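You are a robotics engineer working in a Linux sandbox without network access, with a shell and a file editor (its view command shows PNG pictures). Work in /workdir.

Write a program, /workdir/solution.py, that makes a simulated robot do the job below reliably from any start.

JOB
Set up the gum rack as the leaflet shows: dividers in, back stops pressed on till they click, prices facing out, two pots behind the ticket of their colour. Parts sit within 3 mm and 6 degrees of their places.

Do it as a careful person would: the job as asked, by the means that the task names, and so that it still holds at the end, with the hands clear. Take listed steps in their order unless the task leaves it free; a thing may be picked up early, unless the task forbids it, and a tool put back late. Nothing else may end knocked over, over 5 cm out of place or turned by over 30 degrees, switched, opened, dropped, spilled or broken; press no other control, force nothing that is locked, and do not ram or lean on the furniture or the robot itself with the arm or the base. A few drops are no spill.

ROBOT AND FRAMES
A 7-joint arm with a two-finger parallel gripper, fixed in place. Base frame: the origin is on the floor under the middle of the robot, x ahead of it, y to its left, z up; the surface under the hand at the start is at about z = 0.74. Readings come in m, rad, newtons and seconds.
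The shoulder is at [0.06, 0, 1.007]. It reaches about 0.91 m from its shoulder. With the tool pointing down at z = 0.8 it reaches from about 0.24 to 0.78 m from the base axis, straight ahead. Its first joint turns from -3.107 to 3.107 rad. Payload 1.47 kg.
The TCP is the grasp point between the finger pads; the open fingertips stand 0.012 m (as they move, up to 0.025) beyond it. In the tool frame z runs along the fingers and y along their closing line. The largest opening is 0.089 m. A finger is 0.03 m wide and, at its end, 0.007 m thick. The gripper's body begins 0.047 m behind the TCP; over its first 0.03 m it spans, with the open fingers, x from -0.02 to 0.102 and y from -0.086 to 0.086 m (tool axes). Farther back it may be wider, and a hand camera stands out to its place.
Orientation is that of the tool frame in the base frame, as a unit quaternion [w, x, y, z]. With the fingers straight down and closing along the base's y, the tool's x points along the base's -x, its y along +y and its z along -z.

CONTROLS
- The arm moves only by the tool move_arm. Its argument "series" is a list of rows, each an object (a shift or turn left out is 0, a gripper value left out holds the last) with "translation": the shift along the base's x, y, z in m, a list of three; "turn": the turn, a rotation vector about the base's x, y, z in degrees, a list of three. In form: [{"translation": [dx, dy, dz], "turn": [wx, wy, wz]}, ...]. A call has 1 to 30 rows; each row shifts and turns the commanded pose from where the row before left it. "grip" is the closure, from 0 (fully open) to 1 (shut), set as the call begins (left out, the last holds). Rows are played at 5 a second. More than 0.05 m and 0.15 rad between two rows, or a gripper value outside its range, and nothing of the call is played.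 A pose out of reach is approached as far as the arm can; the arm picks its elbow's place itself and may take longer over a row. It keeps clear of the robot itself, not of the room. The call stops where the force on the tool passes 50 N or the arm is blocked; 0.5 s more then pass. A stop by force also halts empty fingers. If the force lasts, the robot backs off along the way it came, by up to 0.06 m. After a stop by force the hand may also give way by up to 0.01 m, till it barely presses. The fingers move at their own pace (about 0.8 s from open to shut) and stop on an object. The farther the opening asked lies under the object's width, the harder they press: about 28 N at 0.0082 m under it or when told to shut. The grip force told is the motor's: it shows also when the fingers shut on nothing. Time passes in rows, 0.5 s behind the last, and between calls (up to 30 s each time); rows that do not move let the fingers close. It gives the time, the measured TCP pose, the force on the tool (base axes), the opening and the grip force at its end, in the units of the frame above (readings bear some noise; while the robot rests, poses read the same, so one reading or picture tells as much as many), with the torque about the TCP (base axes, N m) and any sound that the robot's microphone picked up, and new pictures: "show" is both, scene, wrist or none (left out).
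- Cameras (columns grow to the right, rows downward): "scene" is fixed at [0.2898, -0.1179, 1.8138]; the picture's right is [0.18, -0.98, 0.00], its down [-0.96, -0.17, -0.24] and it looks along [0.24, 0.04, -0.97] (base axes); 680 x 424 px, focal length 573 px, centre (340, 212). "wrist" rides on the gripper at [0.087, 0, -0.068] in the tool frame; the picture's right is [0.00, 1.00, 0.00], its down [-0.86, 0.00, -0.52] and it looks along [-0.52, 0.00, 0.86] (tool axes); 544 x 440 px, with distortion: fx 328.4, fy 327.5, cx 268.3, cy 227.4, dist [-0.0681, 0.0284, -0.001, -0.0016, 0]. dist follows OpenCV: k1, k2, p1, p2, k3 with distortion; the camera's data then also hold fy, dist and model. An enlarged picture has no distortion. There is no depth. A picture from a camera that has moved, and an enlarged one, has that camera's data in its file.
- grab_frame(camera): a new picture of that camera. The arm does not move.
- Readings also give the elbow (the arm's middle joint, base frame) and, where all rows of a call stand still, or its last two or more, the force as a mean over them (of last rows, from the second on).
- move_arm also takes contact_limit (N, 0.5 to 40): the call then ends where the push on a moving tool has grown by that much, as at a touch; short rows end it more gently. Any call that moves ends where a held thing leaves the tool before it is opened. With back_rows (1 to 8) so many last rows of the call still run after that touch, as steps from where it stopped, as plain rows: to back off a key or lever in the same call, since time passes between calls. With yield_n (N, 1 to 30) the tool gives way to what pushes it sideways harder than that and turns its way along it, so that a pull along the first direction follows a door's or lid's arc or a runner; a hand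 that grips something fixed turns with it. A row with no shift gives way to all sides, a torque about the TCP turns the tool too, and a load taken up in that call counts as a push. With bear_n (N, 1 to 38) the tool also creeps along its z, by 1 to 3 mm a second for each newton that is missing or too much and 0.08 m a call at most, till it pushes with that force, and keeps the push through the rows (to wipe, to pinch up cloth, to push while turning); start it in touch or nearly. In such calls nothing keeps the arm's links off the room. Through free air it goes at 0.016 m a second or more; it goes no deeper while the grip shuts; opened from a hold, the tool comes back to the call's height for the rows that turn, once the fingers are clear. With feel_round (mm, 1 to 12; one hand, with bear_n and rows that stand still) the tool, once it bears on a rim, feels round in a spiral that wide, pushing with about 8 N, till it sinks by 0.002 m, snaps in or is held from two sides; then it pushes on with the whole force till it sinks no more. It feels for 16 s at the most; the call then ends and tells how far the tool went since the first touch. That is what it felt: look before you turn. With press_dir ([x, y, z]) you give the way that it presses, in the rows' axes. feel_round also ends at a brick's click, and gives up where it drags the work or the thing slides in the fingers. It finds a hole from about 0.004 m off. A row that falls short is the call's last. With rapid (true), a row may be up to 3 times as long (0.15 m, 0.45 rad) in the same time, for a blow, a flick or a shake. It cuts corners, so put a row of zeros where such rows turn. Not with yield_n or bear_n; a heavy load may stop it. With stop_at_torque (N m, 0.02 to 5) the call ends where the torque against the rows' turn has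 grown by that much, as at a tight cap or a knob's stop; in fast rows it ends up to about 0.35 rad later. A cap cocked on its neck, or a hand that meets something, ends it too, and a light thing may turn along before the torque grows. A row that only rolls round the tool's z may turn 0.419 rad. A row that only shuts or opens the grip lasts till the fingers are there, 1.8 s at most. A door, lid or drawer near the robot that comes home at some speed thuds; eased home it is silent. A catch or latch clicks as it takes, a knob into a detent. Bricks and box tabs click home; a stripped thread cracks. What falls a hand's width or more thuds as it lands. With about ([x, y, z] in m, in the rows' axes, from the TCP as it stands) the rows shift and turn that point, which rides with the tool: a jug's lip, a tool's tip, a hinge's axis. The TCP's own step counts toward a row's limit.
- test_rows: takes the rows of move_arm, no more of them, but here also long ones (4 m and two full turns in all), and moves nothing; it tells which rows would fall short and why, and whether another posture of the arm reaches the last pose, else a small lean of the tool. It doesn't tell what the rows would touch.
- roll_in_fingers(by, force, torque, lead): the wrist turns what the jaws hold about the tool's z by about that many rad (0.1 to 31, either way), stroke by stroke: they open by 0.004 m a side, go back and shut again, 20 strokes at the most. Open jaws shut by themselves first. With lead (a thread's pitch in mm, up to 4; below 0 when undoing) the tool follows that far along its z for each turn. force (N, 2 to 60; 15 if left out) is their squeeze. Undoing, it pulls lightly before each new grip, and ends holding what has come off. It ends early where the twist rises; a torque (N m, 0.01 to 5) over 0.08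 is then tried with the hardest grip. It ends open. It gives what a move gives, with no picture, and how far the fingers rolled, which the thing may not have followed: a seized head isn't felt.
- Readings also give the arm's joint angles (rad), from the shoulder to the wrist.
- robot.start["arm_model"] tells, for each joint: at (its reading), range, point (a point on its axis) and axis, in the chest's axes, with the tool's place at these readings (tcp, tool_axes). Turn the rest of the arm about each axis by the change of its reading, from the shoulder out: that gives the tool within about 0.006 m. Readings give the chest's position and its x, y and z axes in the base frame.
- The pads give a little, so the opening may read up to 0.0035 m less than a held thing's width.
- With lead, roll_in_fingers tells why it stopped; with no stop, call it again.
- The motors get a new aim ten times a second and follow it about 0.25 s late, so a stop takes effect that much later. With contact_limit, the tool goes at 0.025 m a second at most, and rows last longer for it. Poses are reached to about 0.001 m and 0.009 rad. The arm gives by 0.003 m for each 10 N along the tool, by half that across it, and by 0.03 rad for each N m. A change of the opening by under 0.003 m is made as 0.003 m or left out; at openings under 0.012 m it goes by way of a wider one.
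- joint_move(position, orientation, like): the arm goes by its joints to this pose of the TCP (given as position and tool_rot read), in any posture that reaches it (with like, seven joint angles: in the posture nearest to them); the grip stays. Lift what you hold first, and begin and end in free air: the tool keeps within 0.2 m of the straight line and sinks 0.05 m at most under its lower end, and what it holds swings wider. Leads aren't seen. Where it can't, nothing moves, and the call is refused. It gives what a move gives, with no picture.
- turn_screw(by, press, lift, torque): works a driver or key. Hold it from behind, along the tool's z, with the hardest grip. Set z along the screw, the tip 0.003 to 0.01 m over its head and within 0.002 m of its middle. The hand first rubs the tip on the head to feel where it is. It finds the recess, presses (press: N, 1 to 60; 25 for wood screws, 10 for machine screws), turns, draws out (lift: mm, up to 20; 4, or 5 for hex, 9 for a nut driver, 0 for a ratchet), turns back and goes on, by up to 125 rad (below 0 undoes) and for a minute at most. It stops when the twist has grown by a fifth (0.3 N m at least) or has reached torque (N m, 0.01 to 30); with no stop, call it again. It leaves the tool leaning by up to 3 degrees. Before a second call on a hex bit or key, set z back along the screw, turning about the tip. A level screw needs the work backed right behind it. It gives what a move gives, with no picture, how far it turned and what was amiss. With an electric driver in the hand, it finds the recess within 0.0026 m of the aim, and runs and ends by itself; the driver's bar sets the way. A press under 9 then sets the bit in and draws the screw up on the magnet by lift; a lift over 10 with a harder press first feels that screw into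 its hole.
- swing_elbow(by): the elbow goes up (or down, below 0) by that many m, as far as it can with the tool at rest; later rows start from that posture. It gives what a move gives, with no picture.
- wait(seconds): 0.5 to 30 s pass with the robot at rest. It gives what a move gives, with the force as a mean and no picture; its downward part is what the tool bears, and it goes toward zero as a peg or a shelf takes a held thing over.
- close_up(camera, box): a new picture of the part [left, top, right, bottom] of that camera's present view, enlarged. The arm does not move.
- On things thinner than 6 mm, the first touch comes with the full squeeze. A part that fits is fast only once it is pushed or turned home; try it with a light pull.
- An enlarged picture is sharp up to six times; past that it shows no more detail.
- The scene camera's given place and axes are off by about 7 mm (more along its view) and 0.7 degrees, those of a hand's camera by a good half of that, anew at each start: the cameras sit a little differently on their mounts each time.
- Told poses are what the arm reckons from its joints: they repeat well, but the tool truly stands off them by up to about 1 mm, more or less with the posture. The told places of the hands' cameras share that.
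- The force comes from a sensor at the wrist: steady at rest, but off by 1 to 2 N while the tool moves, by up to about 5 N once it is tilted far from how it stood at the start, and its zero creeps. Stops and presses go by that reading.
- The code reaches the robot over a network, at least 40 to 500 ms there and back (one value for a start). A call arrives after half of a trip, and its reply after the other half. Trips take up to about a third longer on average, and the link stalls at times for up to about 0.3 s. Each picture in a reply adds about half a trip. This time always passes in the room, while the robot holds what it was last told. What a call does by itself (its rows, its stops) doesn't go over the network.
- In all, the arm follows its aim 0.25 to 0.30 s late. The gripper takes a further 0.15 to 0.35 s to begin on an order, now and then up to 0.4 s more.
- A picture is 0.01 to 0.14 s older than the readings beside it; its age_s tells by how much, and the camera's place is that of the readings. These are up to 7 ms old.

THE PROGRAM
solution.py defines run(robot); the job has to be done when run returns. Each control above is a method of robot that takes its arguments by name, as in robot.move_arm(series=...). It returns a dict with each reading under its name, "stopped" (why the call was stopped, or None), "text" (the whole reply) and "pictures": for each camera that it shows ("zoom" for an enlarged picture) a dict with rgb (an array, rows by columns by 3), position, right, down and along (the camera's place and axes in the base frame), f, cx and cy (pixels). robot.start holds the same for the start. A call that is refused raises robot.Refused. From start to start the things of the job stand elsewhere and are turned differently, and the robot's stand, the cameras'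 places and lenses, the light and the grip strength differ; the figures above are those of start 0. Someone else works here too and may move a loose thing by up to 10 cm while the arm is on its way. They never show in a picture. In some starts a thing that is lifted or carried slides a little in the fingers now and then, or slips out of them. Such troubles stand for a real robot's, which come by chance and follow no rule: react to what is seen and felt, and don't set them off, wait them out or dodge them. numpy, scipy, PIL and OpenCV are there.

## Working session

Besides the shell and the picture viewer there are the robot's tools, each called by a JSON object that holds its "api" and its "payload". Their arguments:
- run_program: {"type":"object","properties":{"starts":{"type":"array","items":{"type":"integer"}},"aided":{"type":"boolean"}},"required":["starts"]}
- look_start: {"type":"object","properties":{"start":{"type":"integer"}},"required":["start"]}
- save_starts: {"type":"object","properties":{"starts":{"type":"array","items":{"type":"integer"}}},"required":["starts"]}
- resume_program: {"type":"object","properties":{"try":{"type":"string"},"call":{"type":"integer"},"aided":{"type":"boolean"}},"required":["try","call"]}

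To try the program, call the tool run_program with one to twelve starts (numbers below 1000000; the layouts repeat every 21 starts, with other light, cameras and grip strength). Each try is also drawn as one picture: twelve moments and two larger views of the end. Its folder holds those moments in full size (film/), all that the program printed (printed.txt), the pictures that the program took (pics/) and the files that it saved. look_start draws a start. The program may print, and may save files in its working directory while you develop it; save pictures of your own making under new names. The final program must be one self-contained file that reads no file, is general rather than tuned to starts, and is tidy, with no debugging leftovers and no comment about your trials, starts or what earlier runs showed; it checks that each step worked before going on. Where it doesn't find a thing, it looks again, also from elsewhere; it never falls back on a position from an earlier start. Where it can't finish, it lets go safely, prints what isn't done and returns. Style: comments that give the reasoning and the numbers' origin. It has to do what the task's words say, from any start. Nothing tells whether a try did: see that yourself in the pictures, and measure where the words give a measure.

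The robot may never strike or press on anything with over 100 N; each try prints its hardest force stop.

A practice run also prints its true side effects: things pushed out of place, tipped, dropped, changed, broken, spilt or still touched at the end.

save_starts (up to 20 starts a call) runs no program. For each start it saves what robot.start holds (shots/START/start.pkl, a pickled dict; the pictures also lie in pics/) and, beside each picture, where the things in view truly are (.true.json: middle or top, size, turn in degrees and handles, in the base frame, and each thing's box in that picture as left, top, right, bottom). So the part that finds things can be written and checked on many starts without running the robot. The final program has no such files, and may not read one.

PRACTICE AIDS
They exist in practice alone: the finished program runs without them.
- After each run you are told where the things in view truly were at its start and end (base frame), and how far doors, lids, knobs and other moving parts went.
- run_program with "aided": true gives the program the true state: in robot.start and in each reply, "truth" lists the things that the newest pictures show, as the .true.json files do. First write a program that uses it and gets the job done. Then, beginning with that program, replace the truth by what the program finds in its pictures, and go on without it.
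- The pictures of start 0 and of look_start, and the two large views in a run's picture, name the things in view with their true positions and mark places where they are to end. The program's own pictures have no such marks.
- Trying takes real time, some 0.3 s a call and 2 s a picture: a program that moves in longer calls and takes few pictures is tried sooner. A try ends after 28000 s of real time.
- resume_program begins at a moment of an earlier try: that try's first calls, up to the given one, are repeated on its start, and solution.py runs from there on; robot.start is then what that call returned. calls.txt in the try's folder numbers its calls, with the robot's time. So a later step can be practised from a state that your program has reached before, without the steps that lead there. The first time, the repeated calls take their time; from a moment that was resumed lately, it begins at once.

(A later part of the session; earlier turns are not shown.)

```bash
cd /workdir/dev && sed -n 1,400p p6_job.py
```

```text
# ---------------------------------------------------------------- planning a move

MOST_LEAN = 76 * DEG            # beyond this the wrist comes down on the table
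PUSHING = Grip(np.eye(4), np.zeros(3), 0.023, 0.025, by_tips=True, hover=0.0)
NUDGING = replace(PUSHING, width=0.0, opening=0.0)
DRAGGING = replace(NUDGING)
HAULING = replace(NUDGING, opening=FULL_OPENING)


@dataclass(eq=False)
class Pick:
    """A grip on a part that stands or lies at a pose."""
    part: np.ndarray
    grip: Grip
    cost: float = 0.0


@functools.cache
def hand_shape(opening):
    return finger_shape(opening) + HAND_BODY


def lean_cost(tool):
    """Upright is best; leaning, the camera had better be on the high side."""
    lean = lean_of(tool)
    return lean + lean ** 2 + 0.2 * (tool[2, 0] < -0.02)


class Planner:
    """Chooses how to grip a part, and where to take it with that grip. `misses` are the tool's
    poses in earlier attempts that came to nothing."""

    def __init__(self, scene, kind, part, goal, misses=()):
        self.scene, self.arm, self.kind, self.part = scene, scene.arm, kind, part
        self.goal, self.misses, self.bare = goal, misses, []
        self.clutter, self.itself = Clutter(scene.pieces()), Clutter(bodies(kind.shape))
        for name in ("pick_strain", "goal_strain", "onward_strain"):
            setattr(self, name, functools.cache(getattr(self, name)))

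    def strain(self, tool, grip, load=None):
        """Like Arm.strain, for gripping or letting go here, with the way in and out."""
        arm, load = self.arm, moved(self.kind.shape, inv(grip.tool)) if load is None else load
        shut, wide = hand_shape(grip.width + 2 * MM), hand_shape(grip.opening)
        if heights(shut, tool)[0] < arm.level + (-1.5 if grip.by_tips else 1) * MM:
            return np.inf
        hover = backed(tool, grip.hover)
        way = [backed(tool, back) for back in np.arange(0, grip.hover, 0.015)]
        way += [raised(hover, up) for up in np.arange(0, 0.125 - grip.hover, 0.025)]
        room = np.inf
        for shape, place in [(shut, tool)] + [(wide, place) for place in way]:
            # The hand is drawn 1.5 mm too large, except at the tips.
            place = backed(place, 0 if grip.by_tips else -2.5 * MM)
            room = min(room, self.clutter.room(shape, place) + 1.5 * MM)
            if room < 0:
                return np.inf
        return arm.strain(tool, load) + 0.3 * arm.strain(hover, []) + 2 * shortfall(room, 5 * MM)

    def pick_strain(self, pick):
        grip, tool = pick.grip, gripping(pick.part, pick.grip)
        if (self.itself.room(hand_shape(grip.width + 2 * MM), grip.tool) < 0
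                or self.itself.room(hand_shape(grip.opening), inv(pick.part) @ tool) < 0):
            return np.inf
        return self.strain(tool, grip) + 2 * self.tried(tool)

    def goal_strain(self, goal, grip):
        tool = self.scene.pose_of(goal) @ grip.tool
        if not goal.is_wall():
            return self.strain(tool, grip)
        if abs(grip.tool[2, 1]) < 0.9:      # one finger has to be at the part's foot
            return np.inf
        shift = PUSH_IN * self.scene.seat(goal)[:3, 1]
        grip = replace(grip, opening=grip.width + 10 * MM)
        return max(self.strain(tool, grip), self.strain(pose(shift) @ tool, grip, []))

    def tried(self, tool):
        return sum(apart(tool, miss) < 0.015 and norm(step_between(tool, miss)[3:]) < 20 * DEG
                   for miss in self.misses)

    def picks(self, part, grips):
        """Those of the grips that come from above, with the jaws not too far from level."""
        found, tools = [], np.array([grip.tool for grip in grips])
        for twin in self.kind.twins:
            for grip, tool in zip(grips, part @ twin @ tools):
                most_slope = np.sin(SLIGHT) if grip.roll else 0.75
                if -tool[2, 2] > np.cos(MOST_LEAN) and abs(tool[2, 1]) < most_slope:
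                    turn = wrap(heading_of(tool) - self.arm.azimuth(tool[:3, 3]))
                    cost = grip.cost + lean_cost(tool) * (1 + 3 * grip.by_tips) + 0.05 * abs(turn)
                    found.append(Pick(part @ twin, grip, cost))
        return found

    def straight_in(self, part):
        """(cost, pick): the easiest pick with which the part can go to its goal, or None."""
        def strain(pick):
            there = self.goal_strain(self.goal, pick.grip)
            return there if there == np.inf else there + self.pick_strain(pick)

        picks = self.picks(part, [grip for grip in self.kind.grips if grip.seats])
        return easiest([(pick.cost + lean_cost(pick.grip.tool), pick) for pick in picks], strain)

    def way_up(self, part):
        """(tool, shift, grip) for pushing the foot of a flat part that leans on something
        towards that prop, until it is steep enough to be gripped by its faces; or None."""
        along, _, up = part[:3, :3].T
        if not is_flat(self.kind) or abs(along[2]) > 0.1 or not 0.35 < up[2] < 0.95:
            return None
        foot = flat(*part[:2, 3], heights(self.kind.shape, part)[0], np.arctan2(-up[0], up[1]))
        x, y, z = apply(inv(foot), self.clutter.points).T
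        ahead = (np.abs(x) < 0.02) & (y > 0) & (y < 0.05) & (z > 3 * MM) & (z < 0.04)
        free = np.where(ahead, y - z / np.tan(STEEP * DEG) - 2 * MM, np.inf)
        if free.min() == np.inf or z[free.argmin()] < 0.018:    # over a low prop it would tip
            return None
        facing = np.eye(4) if along @ foot[:3, 0] > 0 else HALF_TURN
        steep = foot @ flat(0, free.min()) @ tipped(x=STEEP - 90) @ facing
        # The fingers, 30 mm wide, start on the ground 8 mm short of the part.
        start = (0, -0.025, finger_reach(PUSHING.opening) + MM)
        shift = (free.min() + 8 * MM) * foot[:3, 1]
        cost, tool = easiest(
            [(0, foot @ hand(start, side * np.pi / 2)) for side in (-1, 1)],
            lambda tool: np.inf if self.tried(tool) else
            max(self.strain(tool, PUSHING, []), self.strain(pose(shift) @ tool, PUSHING, [])))
        cost += 0 if tool is None else self.straight_in(steep)[0]
        return (tool, shift, PUSHING) if cost < np.inf else None

    def rests(self):
        """(cost, goals) for each attitude in which the part may be set down and gripped anew.
        Upright is best; the last resort is to lay it on open ground as it lies."""
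        kind = self.kind
        size = norm(corners_of(kind.shape) - middle_of(kind.shape), axis=1).max()
        self.bare = self.scene.bare_spots(self.part[:3, 3], size + 0.012)
        turns = [(0, np.eye(4)), (12, pose(axes=settled(kind.shape, self.part)[:3, :3]))]
        walls = []
        if is_flat(kind):
            # One that lies is leant on something. One that is the wrong way up is let fall on
            # its back, so that a ticket shows its label.
            walls = [(1, [goal for holder in (DIVIDERS, PRICES, THE_DECK)
                          for goal in leaning_places(holder, turn)])
                     for turn in (np.eye(4), HALF_TURN)]
            turns += [(6, tipped(x=-25) @ tipped(y=angle))
                      for angle in ((90, 180, 270) if is_ticket(kind) else [180])]
        else:
            # Let go from such a tilt, half of what topples them, they rock back on to their feet.
            tilt = 10 if is_pot(kind) else 20
            turns += [(0.6, tipped(x, y)) for way in (-tilt, tilt) for x, y in ((way, 0), (0, way))]
        return walls + [(cost, [Goal(None, spot @ tipped(z=yaw), resting(kind.shape, turn))
                                for spot in self.bare for yaw in range(0, 360, 30)])
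                        for cost, turn in turns if self.bare]

    def best_goal(self, grip, goals):
        """(cost, goal): the best of these places to leave the part with this grip."""
        options = []
        for goal in goals:
            place = self.scene.pose_of(goal)
            out, top = place[:2, 3] - self.arm.shoulder[:2], place[:2, 2] * (not goal.is_wall())
            if apart(place, self.part) > 0.015 or np.abs(place - self.part)[:3, 2].max() > 0.3:
                # The next grip will come from the part's top, which had better face the robot.
                options.append((0.5 * apart(place, self.part) + 0.8 * (top @ unit(out) + norm(top)),
                                goal))

        def strain(goal):
            onward = self.onward_strain(goal)
            return onward if onward == np.inf else onward + self.goal_strain(goal, grip)

        return easiest(options, strain)

    def onward_strain(self, goal):
        """The strain of getting hold of the part again there."""
        seat = self.scene.seat(goal)
        if not goal.is_wall():
            return min(2.0, max(self.arm.strain(seat @ hand((0, 0, 0.05), heading), [])
                                for heading in (0, np.pi)))
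        if self.clutter.room(self.kind.shape, raised(seat @ goal.rest, 2 * MM)) < 1.5 * MM:
            return np.inf
        steep = flat(0, -7 * MM) @ tipped(x=STEEP - ASLANT) @ pose(axes=goal.rest[:3, :3])
        return self.straight_in(seat @ steep)[0]

    def by_way_of_rest(self, held=None):
        """(pick, goal) for setting the part down in a better way; `held` if it is in hand."""
        rests = self.rests()
        best_goal = functools.cache(lambda grip, rest: self.best_goal(grip, rests[rest][1]))
        options = [(pick.cost + cost + lean_cost(goals[0].rest @ pick.grip.tool), (pick, rest))
                   for pick in ([held] if held else self.picks(self.part, self.kind.grips))
                   for rest, (cost, goals) in enumerate(rests)
                   if lean_of(goals[0].rest @ pick.grip.tool) < MOST_LEAN]

        def strain(option):
            pick, rest = option
            first = 0.0 if held else self.pick_strain(pick)
            return first if first == np.inf else first + best_goal(pick.grip, rest)[0]

        cost, option = easiest(options, strain)
        log("  by rest", cost, len(options), option and option[1])  #DBG
        return (option[0], best_goal(option[0].grip, option[1])[1]) if option else (None, None)

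    def touching(self, tool):
        """The pose, lowered until the shut fingers meet the part."""
        while (self.itself.room(hand_shape(0.0), inv(self.part) @ tool) > MM
               and tool[2, 3] > self.arm.level):
            tool = raised(tool, -MM)
        return tool

    def slides(self, angles):
        """(cost, shift) for each free way, in these directions, to more open ground."""
        shape, found = self.kind.shape, []
        for angle, length in itertools.product(angles, (0.02, 0.04, 0.08, 0.12)):
            shift = length * np.array([np.cos(angle), np.sin(angle), 0])
            rooms = [min(self.clutter.room(shape, place, 0.03),
                         self.arm.clearance(place, shape, hand=False))
                     for place in (pose(shift * t) @ self.part for t in np.linspace(0, 1, 13))]
            if min(rooms) > min(rooms[0], 3 * MM) - MM:
                end = pose(apply(self.part, middle_of(shape)) + shift)
                onward = min((apart(end, spot) for spot in self.bare), default=1)
                tight = np.mean([shortfall(room, 0.01) for room in rooms])
                found.append((2 * shortfall(rooms[-1], 0.03) + 2 * tight + 6 * onward, shift))
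        return found

    def hauls(self):
        """(cost, (tool, shift, grip)) for pinching a far stop or pot, however it is turned and
        if only with the pads' corners, and drawing it in. The hand has to lean by some 45
        degrees to get there, and then can come back but little before the wrist is straight."""
        arm, kind, part = self.arm, self.kind, self.part
        if is_flat(kind) or apart(part, pose(arm.shoulder)) < 0.7:
            return []
        top = np.array((0, -18, 48) if kind is A_STOP else (0, 0, 69)) * MM     # wall, or cap
        spot = apply(part, top if tilt_of(part) < SLIGHT else middle_of(kind.shape))
        found, slides = [], self.slides([arm.azimuth(spot) + np.pi])
        for lean, turn, short in itertools.product(range(20, 50, 2), (0, -12, 12), range(0, 31, 3)):
            pads = hand(spot, arm.azimuth(spot) + turn * DEG, lean * DEG)
            tool = backed(arm.drawn_in(pads, short * MM), finger_reach(0) - 10 * MM)
            if self.itself.room(hand_shape(FULL_OPENING), inv(part) @ tool) > 2 * MM:
                found += [(cost + 0.1 * short - 3, (tool, shift, HAULING))
                          for cost, shift in slides]
        return found

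    def way_out(self, earlier):
        """(tool, shift, grip) for shifting a part that is hemmed in or too far off, or None.
        One that lies on the table is best dragged. One that leans is wedged by that, and wood
        holds better than the fingertips. The grips used `earlier` give way to the other."""
        arm, shape, part = self.arm, self.kind.shape, self.part
        middle, (low, top) = apply(part, middle_of(shape)), heights(shape, part)
        sticks = is_flat(self.kind) and (abs(part[2, 1]) < 0.95 or low > arm.level + 0.018)
        lengthwise = self.slides([np.arctan2(y, x) + turn for x, y, z in part[:3, :3].T
                                  for turn in (0, np.pi) if abs(z) < 0.7])
        any_way, options = lengthwise + self.slides(ALL_ROUND), self.hauls()
        for along, turn, lean in itertools.product((0, -50, 50) if self.kind is A_DIVIDER else [0],
                                                   range(-90, 91, 15), range(0, 46, 15)):
            spot = middle + along * MM * part[:3, 0]
            tool = hand((*spot[:2], top), arm.azimuth(spot) + turn * DEG, lean * DEG)
            tool = self.touching(backed(tool, finger_reach(0) + 0.02))
            # Pressed high up, a part that leans would tip over its prop.
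            high = apply(tool, (0, 0, finger_reach(0)))[2] - spot[2]
            cost = (lean + 0.1 * abs(turn)) * DEG + 5 * MM * abs(along) + 100 * high + 2 * sticks
            options += [(cost + more, (tool, shift, DRAGGING)) for more, shift in any_way]
        for (cost, shift), tips, turn in itertools.product(
                lengthwise, np.arange(low + MM, top - 2 * MM, 6 * MM), range(4)):
            # The fingers, up to 30 mm across, come down 7 mm or more behind the part.
            behind = ((middle - apply(part, corners_of(shape))) @ unit(shift)).max() + 22 * MM
            tool = hand((*(middle - behind * unit(shift))[:2], tips + finger_reach(0)),
                        np.arctan2(shift[1], shift[0]) + turn * np.pi / 2)
            options.append((cost + 30 * (tips - low) + 2 * (not sticks),
                            (tool, shift + 11 * MM * unit(shift), NUDGING)))

        def strain(option):
            tool, shift, grip = option
            worst = 0.0
            for share in np.linspace(1, 0, int(norm(shift) / 0.015) + 2):
                if worst < np.inf:
                    worst = max(worst, self.strain(pose(shift * share) @ tool, grip, []))
            return worst + 2 * self.tried(tool)

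        return easiest([(cost + 1.5 * earlier.count(option[2]), option)
                        for cost, option in options], strain)[1]


# ---------------------------------------------------------------- the job

class Job:
    """Takes the parts and puts them in, one by one."""

    def __init__(self, robot):
        self.arm = Arm(robot)
        self.scene = Scene(self.arm)
        self.kind = None            # of the part that is being worked on
        self.goal = None            # its place in the rack
        self.misses = []            # the tool's poses in attempts since it was last in hand
        self.shoves = []            # the grips with which it has been shifted
        self.traces = []            # goals at which it may be, the likeliest first
        self.last = None            # its last known pose, once it has been handled
        self.grip = None            # while it is held
        self.held = None            # its pose in the tool frame, as last measured ...
        self.anchor = None          # ... and as the pads hold it, by all that is known

    def hold(self, held):
        self.held, self.arm.load = held, moved(self.kind.shape, held)

    # ---- taking a part

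    def approach(self, tool):
        if not self.arm.creep(tool):
            self.arm.follow([backed(self.arm.tool, 0.02)])
            raise Trouble("the hand met something on its way down")

    def take(self, pick):
        arm, kind, grip = self.arm, self.kind, pick.grip
        log("take", kind.name, pick.part, "grip", grip.tool, grip.width * 1e3, grip.roll / DEG, "lean", lean_of(pick.part @ grip.tool) / DEG)  #DBG
        arm.grip(grip.opening)
        hover = backed(gripping(pick.part, grip))
        arm.travel(hover)
        self.misses.append(gripping(pick.part, grip))
        self.approach(hover)
        foot = (*apply(pick.part, grip.pinch)[:2], heights(kind.shape, pick.part)[0])
        rocks = is_flat(kind) and abs(pick.part[2, 1]) < 0.2
        spread = (2 * MM, 2 * MM, 0.4 * MM, 0.03 if rocks else 0.002, 0.002, 0.05)
        part, agreement = measure([arm.look()], kind.shape, pick.part, spread, 4 * MM,
                                  self.scene.pieces(), hand(foot, heading_of(hover)),
                                  printed=is_ticket(kind) and grip.by_tips)
        log("  hover", part, untwist(inv(pick.part) @ part) * 1e3, agreement)  #DBG
        dbg_cmp(kind, part)  #DBG
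        if agreement < 0.55:
            raise Trouble(f"the {kind.name} is not where it was")
        goal = gripping(part, grip)
        arm.follow([backed(goal)])
        if not grip.by_tips:
            self.approach(goal)
        elif not arm.creep(goal, 3 * MM):       # the ground may be felt a little early
            goal = raised(goal, np.clip(arm.tool[2, 3] + MM - goal[2, 3], 0, 3 * MM))
        if arm.off(goal) > 0.7:
            arm.creep(goal)
        log("  at grasp", step_between(arm.tool, goal) * 1e3, arm.joints)  #DBG
        if arm.off(goal) > 3:
            raise Trouble(f"the hand does not get to the {kind.name}")
        self.traces, self.last = [Goal(None, flat(*foot), pose(-np.array(foot)) @ part)], part
        # The tips move outwards as they close, so near the ground they close no more than needed.
        arm.grip(grip.width - 10 * MM if grip.by_tips else 0)
        log("  gripped", arm.opening * 1e3)  #DBG
        if not -4 * MM < arm.opening - grip.width < 2.5 * MM or arm.opening < 2 * MM:
            self.let_go(grip.opening)
            raise Trouble(f"the fingers did not close on the {kind.name}")
        # The pads centre the part and turn it flat; along them it stays as it stood.
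        pads = pose(apply(inv(grip.tool), grip.pinch))
        off = untwist(inv(pads) @ inv(arm.tool) @ part @ grip.tool @ pads)
        self.grip, arm.load_width = grip, grip.width
        self.anchor = pads @ twist(off * (1, 0, 1, 0, 1, 0)) @ inv(pads) @ inv(grip.tool)
        self.hold(self.anchor)
        self.lift()
        arm.headroom, self.misses = HEADROOM, []

    def lift(self):
        """Draws the part out gently, lest the deck or a stand come up with it. A touch is
        also reported where a push ends, so only a pull counts."""
        arm = self.arm
        goal = arm.within_reach(raised(arm.tool, 0.02), 2 * MM)
        for _ in range(4):
            free = arm.creep(goal)
            log("  lifted", arm.opening * 1e3, arm.stopped, arm.force)  #DBG
            if free:
                return
            if arm.force[2] < -TOUCH:
                break
        self.let_go()
        raise Trouble(f"the {self.kind.name} is stuck")

    def let_go(self, opening=None):
        arm = self.arm
        self.grip, arm.load = None, []
        arm.grip(arm.opening + WIDER * MM if opening is None else opening)
        arm.follow([backed(arm.tool)], 0.012)
        arm.follow([arm.aloft(arm.tool)])
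        arm.grip(FULL_OPENING)

    # ---- putting it in

    def foot(self, goal):
        """The frame at the held part's foot, which is to meet the goal's seat."""
        return self.arm.tool @ self.held @ inv(goal.rest)

    def height(self, goal):
        return self.foot(goal)[2, 3] - self.scene.seat(goal)[2, 3]

    def over(self, goal, height):
        """The tool's pose with the part this high over its goal."""
        return raised(self.scene.pose_of(goal), height) @ inv(self.held)

    def held_pose(self, views):
        """(pose, agreement) of the part in the fingers. The pads hold it centred and flat, but
        it can slide and tip between them. One camera hardly tells depth, so the depth that
        is known is kept until the picture speaks against it."""
        kind, tool = self.kind, self.arm.tool
        shape, loose = kind.shape, (MM, FIXED, 5 * MM, FIXED, 0.04, FIXED)
        if is_ticket(kind):
            # Seen edge on, only its short end tells anything, and cannot tell a slide from a tilt.
            shape = [solid(shape[0].corners / MM, kind.colour, shape[0].radius / MM, fewest=12)]
            loose = (0.2 * MM, FIXED, 5 * MM, FIXED, 0.004, FIXED)
        start = tool @ self.anchor
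        # A guess must not gain by sinking out of sight into what lies below.
        covers = higher_than(self.scene.pieces(), heights(kind.shape, start)[0])
        about = pose(apply(start, self.grip.pinch), hand((0, 0, 0), heading_of(tool))[:3, :3])

        def fitted(guess, spread=(MM, 0.3 * MM, 0.4 * MM, 0.002, 0.006, 0.005), slack=2 * MM):
```

```bash
cd /workdir/dev && sed -n 401,760p p6_job.py
```

```text
            return measure(views, shape, guess, spread, slack, covers, about,
                           swell=0.15 * MM * is_flat(kind))

        part, agreement = fitted(start)
        shift = untwist(inv(about) @ part @ inv(start) @ about)
        log("  held", shift * 1e3, agreement)  #DBG
        in_place = (np.abs(shift[::2]) < (1.5 * MM, 1.5 * MM, 0.025)).all()
        if in_place and agreement > 0.85:
            return part, agreement
        # Things slide down rather than sideways, and slide or tip a little rather than far.
        # A ticket is too light to tip far, and seen edge on it would suit any such guess.
        best = agreement + 0.06 if in_place else 0.0
        changes = [(slide, 0) for slide in (0, 4, 8, 12, 16)]
        if not is_ticket(kind):
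            changes += [(4, side * tip) for tip in range(6, 91, 6) for side in (-1, 1)]
        for slide, tip in changes:
            if tip and best > 0.75:
                break
            guess = about @ flat(0, 0, slide * MM) @ tipped(y=tip) @ inv(about) @ start
            slid, _ = fitted(guess, loose, (4 if tip else 3) * MM)
            other, its_agreement = fitted(slid)
            if its_agreement > max(best, 0.7 if tip else 0.55):
                best, self.anchor = its_agreement + 0.02, inv(tool) @ slid
                part, agreement = other, its_agreement
                log("  SLID", untwist(inv(about) @ part @ inv(start) @ about) * 1e3, agreement)  #DBG
        return part, agreement

    def see_held(self, goal):
        """Measures the part in the fingers. Returns the views, or None if it is not made out."""
        arm = self.arm
        if self.grip.by_tips:       # held like that, it cannot slide without falling
            return None
        aim = apply(self.foot(goal), (0, 0, 0.02)) + 0.025 * arm.tool[:3, 0]
        views = [arm.look(), arm.look(3, aim)]
        for view in views:
            view.in_hand = finger_shape(arm.opening)
        dbg_dump(self.kind, views, self.anchor, arm, self.scene, self.grip)  #DBG
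        part, agreement = self.held_pose(views)
        dbg_cmp(self.kind, part)  #DBG
        if agreement < 0.55:
            arm.play([STILL])       # the opening tells whether it is still there
            return None
        self.hold(inv(arm.tool) @ part)
        for view in views:
            view.in_hand += arm.load
        return views

    def carry(self, goal):
        """Carries the part high over its goal, following the holder if that has been moved."""
        for _ in range(4):
            planned = self.over(goal, 0)
            self.arm.travel(planned)
            views = self.see_held(goal)
            if norm(step_between(planned, self.over(goal, 0))[3:]) > 12 * DEG:
                raise Trouble(f"the {self.kind.name} has tipped in the fingers")
            if goal.fit is None:
                return
            if views is None:
                raise Trouble(f"the {self.kind.name} cannot be made out in the fingers")
            if not self.scene.see(goal.holder, views[:1]):
                log("DECK MOVED?")  #DBG
                self.scene.visit(goal.holder)
            elif apart(planned, self.over(goal, 0)) < 8 * MM:
                return
        raise Trouble(f"the {goal.holder.name} cannot be made out under the hand")

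    def line_up(self, goal, seat):
        """Steps the arm on its grid until the part's marks are over their places. Tilting
        by one step moves the part's foot by about half a millimetre, which fills the gaps.
        False if they stay far off."""
        arm, play = self.arm, np.array(goal.fit.play) * MM
        marks = np.array(goal.fit.marks) * MM
        marks = np.vstack([marks, marks + (0, 0, 12 * MM)])
        near = np.insert(list(itertools.product((-1, 0, 1), repeat=5)), 2, 0, axis=1)
        for _ in range(8):
            exact = step_between(arm.tool, seat @ goal.rest @ inv(self.held)) * (1, 1, 0, 1, 1, 1)
            steps = np.vstack([STILL, (np.round(exact / GRID) + near) * GRID])
            points = apply(self.foot(goal), marks)
            levers = points - arm.tool[:3, 3]
            after = points + steps[:, None, :3] + np.cross(steps[:, None, 3:], levers)
            miss = np.abs(apply(inv(seat), after) - marks)[..., :2] / play
            costs = miss.max(axis=(1, 2)) + 5 * norm(steps[:, 3:] - exact[3:], axis=1)
            log("  line", costs[0], costs.min(), steps[costs.argmin()] / GRID)  #DBG
            if costs[0] < max(0.45, costs.min() + 0.1):
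                break
            arm.follow([stepped(arm.tool, steps[costs.argmin()])])
        return costs[0] < costs.min() + 3

    def lower(self, goal, depth):
        """Lowers the part until it touches, slowly where a touch is to be expected."""
        for height, pace in ((depth - 3 * MM, 1.5 * MM), (4 * MM, 4 * MM), (-8 * MM, 1.5 * MM)):
            if not self.arm.creep(raised(self.arm.tool, height - self.height(goal)), pace):
                break
        log("  down", self.height(goal) * 1e3, self.arm.stopped, untwist(inv(self.scene.seat(goal)) @ self.foot(goal)) * 1e3)  #DBG

    def press(self):
        """Presses a back stop on, no harder than it takes to make it click. The arm gives
        outwards by a third of what it gives upwards, so for a straight push it aims inwards."""
        arm = self.arm
        way = unit(arm.drawn_in(pose((*arm.tool[:2, 3], -1)), 0.3)[:3, 3] - (*arm.tool[:2, 3], 0))
        for force in (12, 20, 28, 34, 38, 38):
            arm.play([STILL] * 5, bear_n=force, press_dir=way.tolist())
            log("  pressed", self.height(self.goal) * 1e3, force, arm.sounds)  #DBG
            if self.clicked():
                return

    def clicked(self):
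        return self.kind is A_STOP and "snap" in self.arm.sounds

    def insert(self, goal):
        """Puts the part into the deck. Where it catches it is measured afresh, and then felt in."""
        arm, depth = self.arm, goal.fit.depth * MM
        for attempt, aside in enumerate(np.array([0, 0, 0.9, -0.9, 0]) * MM):
            self.carry(goal)
            free = arm.creep(self.over(goal, depth + 4 * MM))
            views = self.see_held(goal)
            if (free and views and self.scene.see(goal.holder, views, 0.4)
                    and self.height(goal) > depth + 2 * MM
                    and self.line_up(goal, self.scene.seat(goal) @ flat(0, aside))):
                self.lower(goal, depth)
                caught = self.height(goal) - depth
                if caught > -4 * MM and not is_pot(self.kind):
                    if caught < 6 * MM:     # it stands on the rim, which tells how deep it is held
                        self.anchor = inv(arm.tool) @ raised(arm.tool @ self.held, -caught)
                        self.hold(self.anchor)
                    if attempt:
                        arm.play([STILL] * 5, bear_n=8, feel_round=3, press_dir=[0, 0, -1])
                        log("  felt", self.height(goal) * 1e3, arm.stopped, untwist(inv(self.scene.seat(goal)) @ self.foot(goal)) * 1e3)  #DBG
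                if self.kind is A_STOP:
                    if self.height(goal) < depth - 2 * MM:
                        self.press()
                elif self.height(goal) < 8 * MM:
                    return
            if self.clicked():
                return
            self.lift()
        raise Trouble(f"the {self.kind.name} does not go in")

    def put(self, goal):
        arm = self.arm
        log("put", goal.holder and goal.holder.name, self.scene.pose_of(goal), "lean", lean_of(self.over(goal, 0)) / DEG)  #DBG
        self.traces = [goal] + self.traces[-1:]
        if goal.fit is None:
            self.carry(goal)
            if arm.creep(self.over(goal, 0.02)):
                self.see_held(goal)
                self.lower(goal, 0.012)
            dbg_shot(arm, "rest")  #DBG
        else:
            self.insert(goal)
        self.traces, self.last = [goal], arm.tool @ self.held
        arm.headroom = max(HEADROOM, heights(self.kind.shape, self.last)[1] - arm.level + 0.012)
        if goal.is_wall():
            self.stand_up(goal)
        else:
            self.let_go()

    def stand_up(self, goal):
        """Drops the flat part against its wall, and pushes its foot in with the lower finger."""
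        arm, inwards = self.arm, self.scene.seat(goal)[:3, 1]
        end = pose(PUSH_IN * inwards) @ self.over(goal, 0)
        self.grip, arm.load = None, []
        arm.grip(arm.opening + 10 * MM)
        dbg_shot(arm, "dropped")  #DBG
        arm.rub(step_between(arm.tool, end), 3)     # off the table it would ride over the foot
        dbg_shot(arm, "stood")  #DBG
        self.let_go(arm.opening)

    def shove(self, part, tool, shift, grip):
        """Moves a part without lifting it: pushes it along the ground, hauls it in, or drags it
        with the shut fingertips pressed lightly on it."""
        arm = self.arm
        log("DRAG-HAUL" if grip is HAULING else "DRAG" if grip is DRAGGING else "PUSH" if grip is PUSHING else "PUSH-NUDGE", self.kind.name, tool, shift * 1e3)  #DBG
        arm.grip(grip.opening)
        arm.travel(tool)
        self.misses.append(tool)
        self.shoves.append(grip)
        self.approach(raised(tool, 0.012))
        self.traces, self.last = [], pose(shift) @ part
        touched = not arm.creep(raised(tool, -(15 if grip is DRAGGING else 2) * MM), 1.5 * MM)
        if grip is HAULING:
            arm.grip(0)
            log("  pinched", arm.opening * 1e3)  #DBG
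            arm.creep(pose(shift) @ raised(arm.tool, 2 * MM))
            dbg_shot(arm, "haul")  #DBG
            arm.grip(FULL_OPENING)
            if tilt_of(part) < SLIGHT:      # then it is sought like any other that stands
                self.last = None
        elif grip is not DRAGGING:
            arm.follow([raised(arm.tool, 2 * MM * touched)])
            arm.creep(pose(shift) @ raised(tool, arm.tool[2, 3] - tool[2, 3]), 2 * MM)
            dbg_shot(arm, "push")  #DBG
            arm.follow([pose(-5 * MM * unit(shift)) @ arm.tool], 2 * MM)
        elif touched:
            # A part that leans sinks as it slides off its prop, so the start is slow.
            first = unit(shift) * 20 * MM
            arm.rub(first, 5, 0.7 * MM)
            arm.rub(shift - first, 4)
            dbg_shot(arm, "drag")  #DBG
        arm.follow([raised(arm.tool, 0.01)], 3 * MM)
        arm.follow([arm.aloft(arm.tool)])
        arm.grip(FULL_OPENING)

    def set_aside(self):
        """Frees the hand by setting the held part down at a safe place."""
        part, grip = self.arm.tool @ self.held, replace(self.grip, tool=inv(self.held))
        _, goal = Planner(self.scene, self.kind, part, self.goal).by_way_of_rest(Pick(part, grip))
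        if goal is None:
            raise Trouble(f"there is no place to set the {self.kind.name} down")
        self.put(goal)

    def note_slip(self):
        """A part that falls at a place where it was meant to be may well have landed there.
        It may also stand higher than anything else, up to a divider's length."""
        self.last = self.arm.tool @ self.held
        log("TROUBLE SLIP", self.kind.name, self.last, self.arm.sounds)  #DBG
        print("slip", self.kind.name, self.last[:3, 3].round(3), self.arm.sounds)  #DBG
        self.traces = [goal for goal in self.traces
                       if apart(self.scene.pose_of(goal), self.last) < 0.03]
        self.arm.headroom = 0.18
        self.let_go()

    # ---- a step

    def find(self):
        """The pose of the part that is being worked on, or else of a fresh one."""
        scene, kind, part = self.scene, self.kind, None
        if self.last is None:
            with contextlib.suppress(Trouble):
                goal = scene.locate(kind)
                part = scene.pose_of(goal)
                scene.forget(kind, part)
                part = scene.confirm(kind, goal) if is_ticket(kind) else part
        for goal in self.traces:
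            if part is None and tilt_of(scene.pose_of(goal)) < SLIGHT:
                part = scene.confirm(kind, goal)
        if part is None:
            part = scene.hunt(kind, None if self.last is None else self.last[:3, 3])
            log("FOUND", kind.name, part)  #DBG
            dbg_cmp(kind, part)  #DBG
            self.traces, self.last = [], part
        scene.forget(kind, part)
        self.arm.headroom = max(HEADROOM, heights(kind.shape, part)[1] - self.arm.level + 0.012)
        return part

    def is_seated(self, part, goal):
        """The job allows 3 mm, of which 0.6 are left for the error of measuring, and 6 degrees,
        which a part with its marks in place cannot exceed: the slots let it lean by 5."""
        marks = np.array(goal.fit.marks) * MM
        places = apply(self.scene.seat(goal), marks)
        miss = min(norm(apply(part @ twin, marks) - places, axis=1).max()
                   for twin in self.kind.twins)
        log("  seated?", miss * 1e3, tilt_of(part) / DEG)  #DBG
        return miss < 2.4 * MM and tilt_of(part) < SLIGHT

    def advance(self, part):
        """Puts the part in, or else does what brings that nearer."""
        part = dbg_fake(self, part)  #DBG
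        planner = Planner(self.scene, self.kind, part, self.goal, self.misses)
        pick, target = planner.straight_in(part)[1], self.goal
        if pick is None:
            if push := planner.way_up(part):
                return self.shove(part, *push)
            pick, target = planner.by_way_of_rest()
        # After three attempts in vain, a fallen part is shifted for a fresh start. One that
        # stands about in its place is not, since it would take the deck along.
        middle = middle_of(self.kind.shape)
        astray = norm(apply(part, middle) - apply(self.scene.pose_of(self.goal), middle)) > 6 * MM
        if astray and (pick is None or self.last is not None and len(self.misses) % 4 == 3):
            if push := planner.way_out(self.shoves):
                return self.shove(part, *push)
        if pick is None:
            raise Trouble(f"there is no way to move the {self.kind.name}")
        if target.is_wall():
            self.scene.visit(target.holder)
        self.take(pick)
        dbg_drop(self, self.goal)  #DBG
        self.put(target)

    def fit_part(self, kind, goal, check=False):
        """Works on one part until it is seen in its place. With `check` it should be there."""
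        arm, scene, reason = self.arm, self.scene, "it does not stay in its place"
        self.kind, self.goal, self.traces, self.last = kind, goal, [], None
        self.misses, self.shoves, arm.viewpoints, arm.sounds = [], [], [], ""
        if check:
            self.traces, self.last = [goal], scene.pose_of(goal)
            scene.forget(kind, self.last)
        dbg_preset(self)  #DBG
        for _ in range(20):
            try:
                if self.grip and self.clicked():
                    self.let_go()
                if self.grip:
                    self.set_aside()
                part = scene.pose_of(goal) if self.clicked() else self.find()
                if self.clicked() if kind is A_STOP else self.is_seated(part, goal):
                    scene.inside[THE_DECK].append((kind.shape, inv(scene.frame(THE_DECK)) @ part))
                    log("DONE", kind.name, untwist(inv(self.scene.seat(goal)) @ part) * 1e3)  #DBG
                    dbg_seat(kind, goal.seat)  #DBG
                    return
                self.advance(part)
            except Slipped:
                self.note_slip()
            except (Trouble, arm.robot.Refused) as trouble:
                log("TROUBLE", trouble)  #DBG
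                reason = trouble
        raise Trouble(reason)

    def get_ready(self):
        """Calibrates the camera, finds everything, and returns the leaflet's steps."""
        arm, scene = self.arm, self.scene
        arm.by_joints(arm.outlook(arm.azimuth(arm.tool[:3, 3])))
        fingers = scene.see_fingers()
        if FAKE: scene.read_leaflet(scene.survey()[:0] + [fingers][:0] + [arm.look()]); scene.calibrate(fingers)  #DBG
        lanes = scene.read_leaflet(scene.survey())
        if not any(scene.calibrate(fingers) for _ in range(3)):
            raise Trouble("the camera cannot be calibrated on the deck")
        return steps_for(lanes)

    def give_up(self):
        """Leaves the hand empty and clear of everything."""
        arm = self.arm
        for _ in range(2):
            with contextlib.suppress(Trouble, arm.robot.Refused):
                if self.grip:
                    self.set_aside()
        if self.grip:       # then it is lowered where it is, until it touches
            lowest = heights(self.kind.shape, arm.tool @ self.held)[0]
            with contextlib.suppress(Slipped):
                arm.creep(raised(arm.tool, arm.level - lowest))
            self.let_go()
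        arm.follow([arm.aloft(arm.tool)])


def run(robot):
    dbg_start(robot)  #DBG
    job, to_do = Job(robot), None
    try:
        steps = job.get_ready()
        steps = dbg_skip(job, dbg_steps(steps))  #DBG
        # What merely stands in the deck can be nudged by later parts, so it is checked again.
        to_do = [(kind, goal, False) for kind, goal in steps]
        to_do += [(kind, goal, True) for kind, goal in steps if is_ticket(kind) or is_pot(kind)]
        while to_do:
            job.fit_part(*to_do[0])
            del to_do[0]
        print("The rack is set up.")
    except (Trouble, robot.Refused) as trouble:
        job.give_up()
        names = [kind.name for kind, _, check in to_do or () if check == to_do[0][2]]
        print(f"Not done: {', '.join(names) or 'the whole rack'} ({trouble}).")
```

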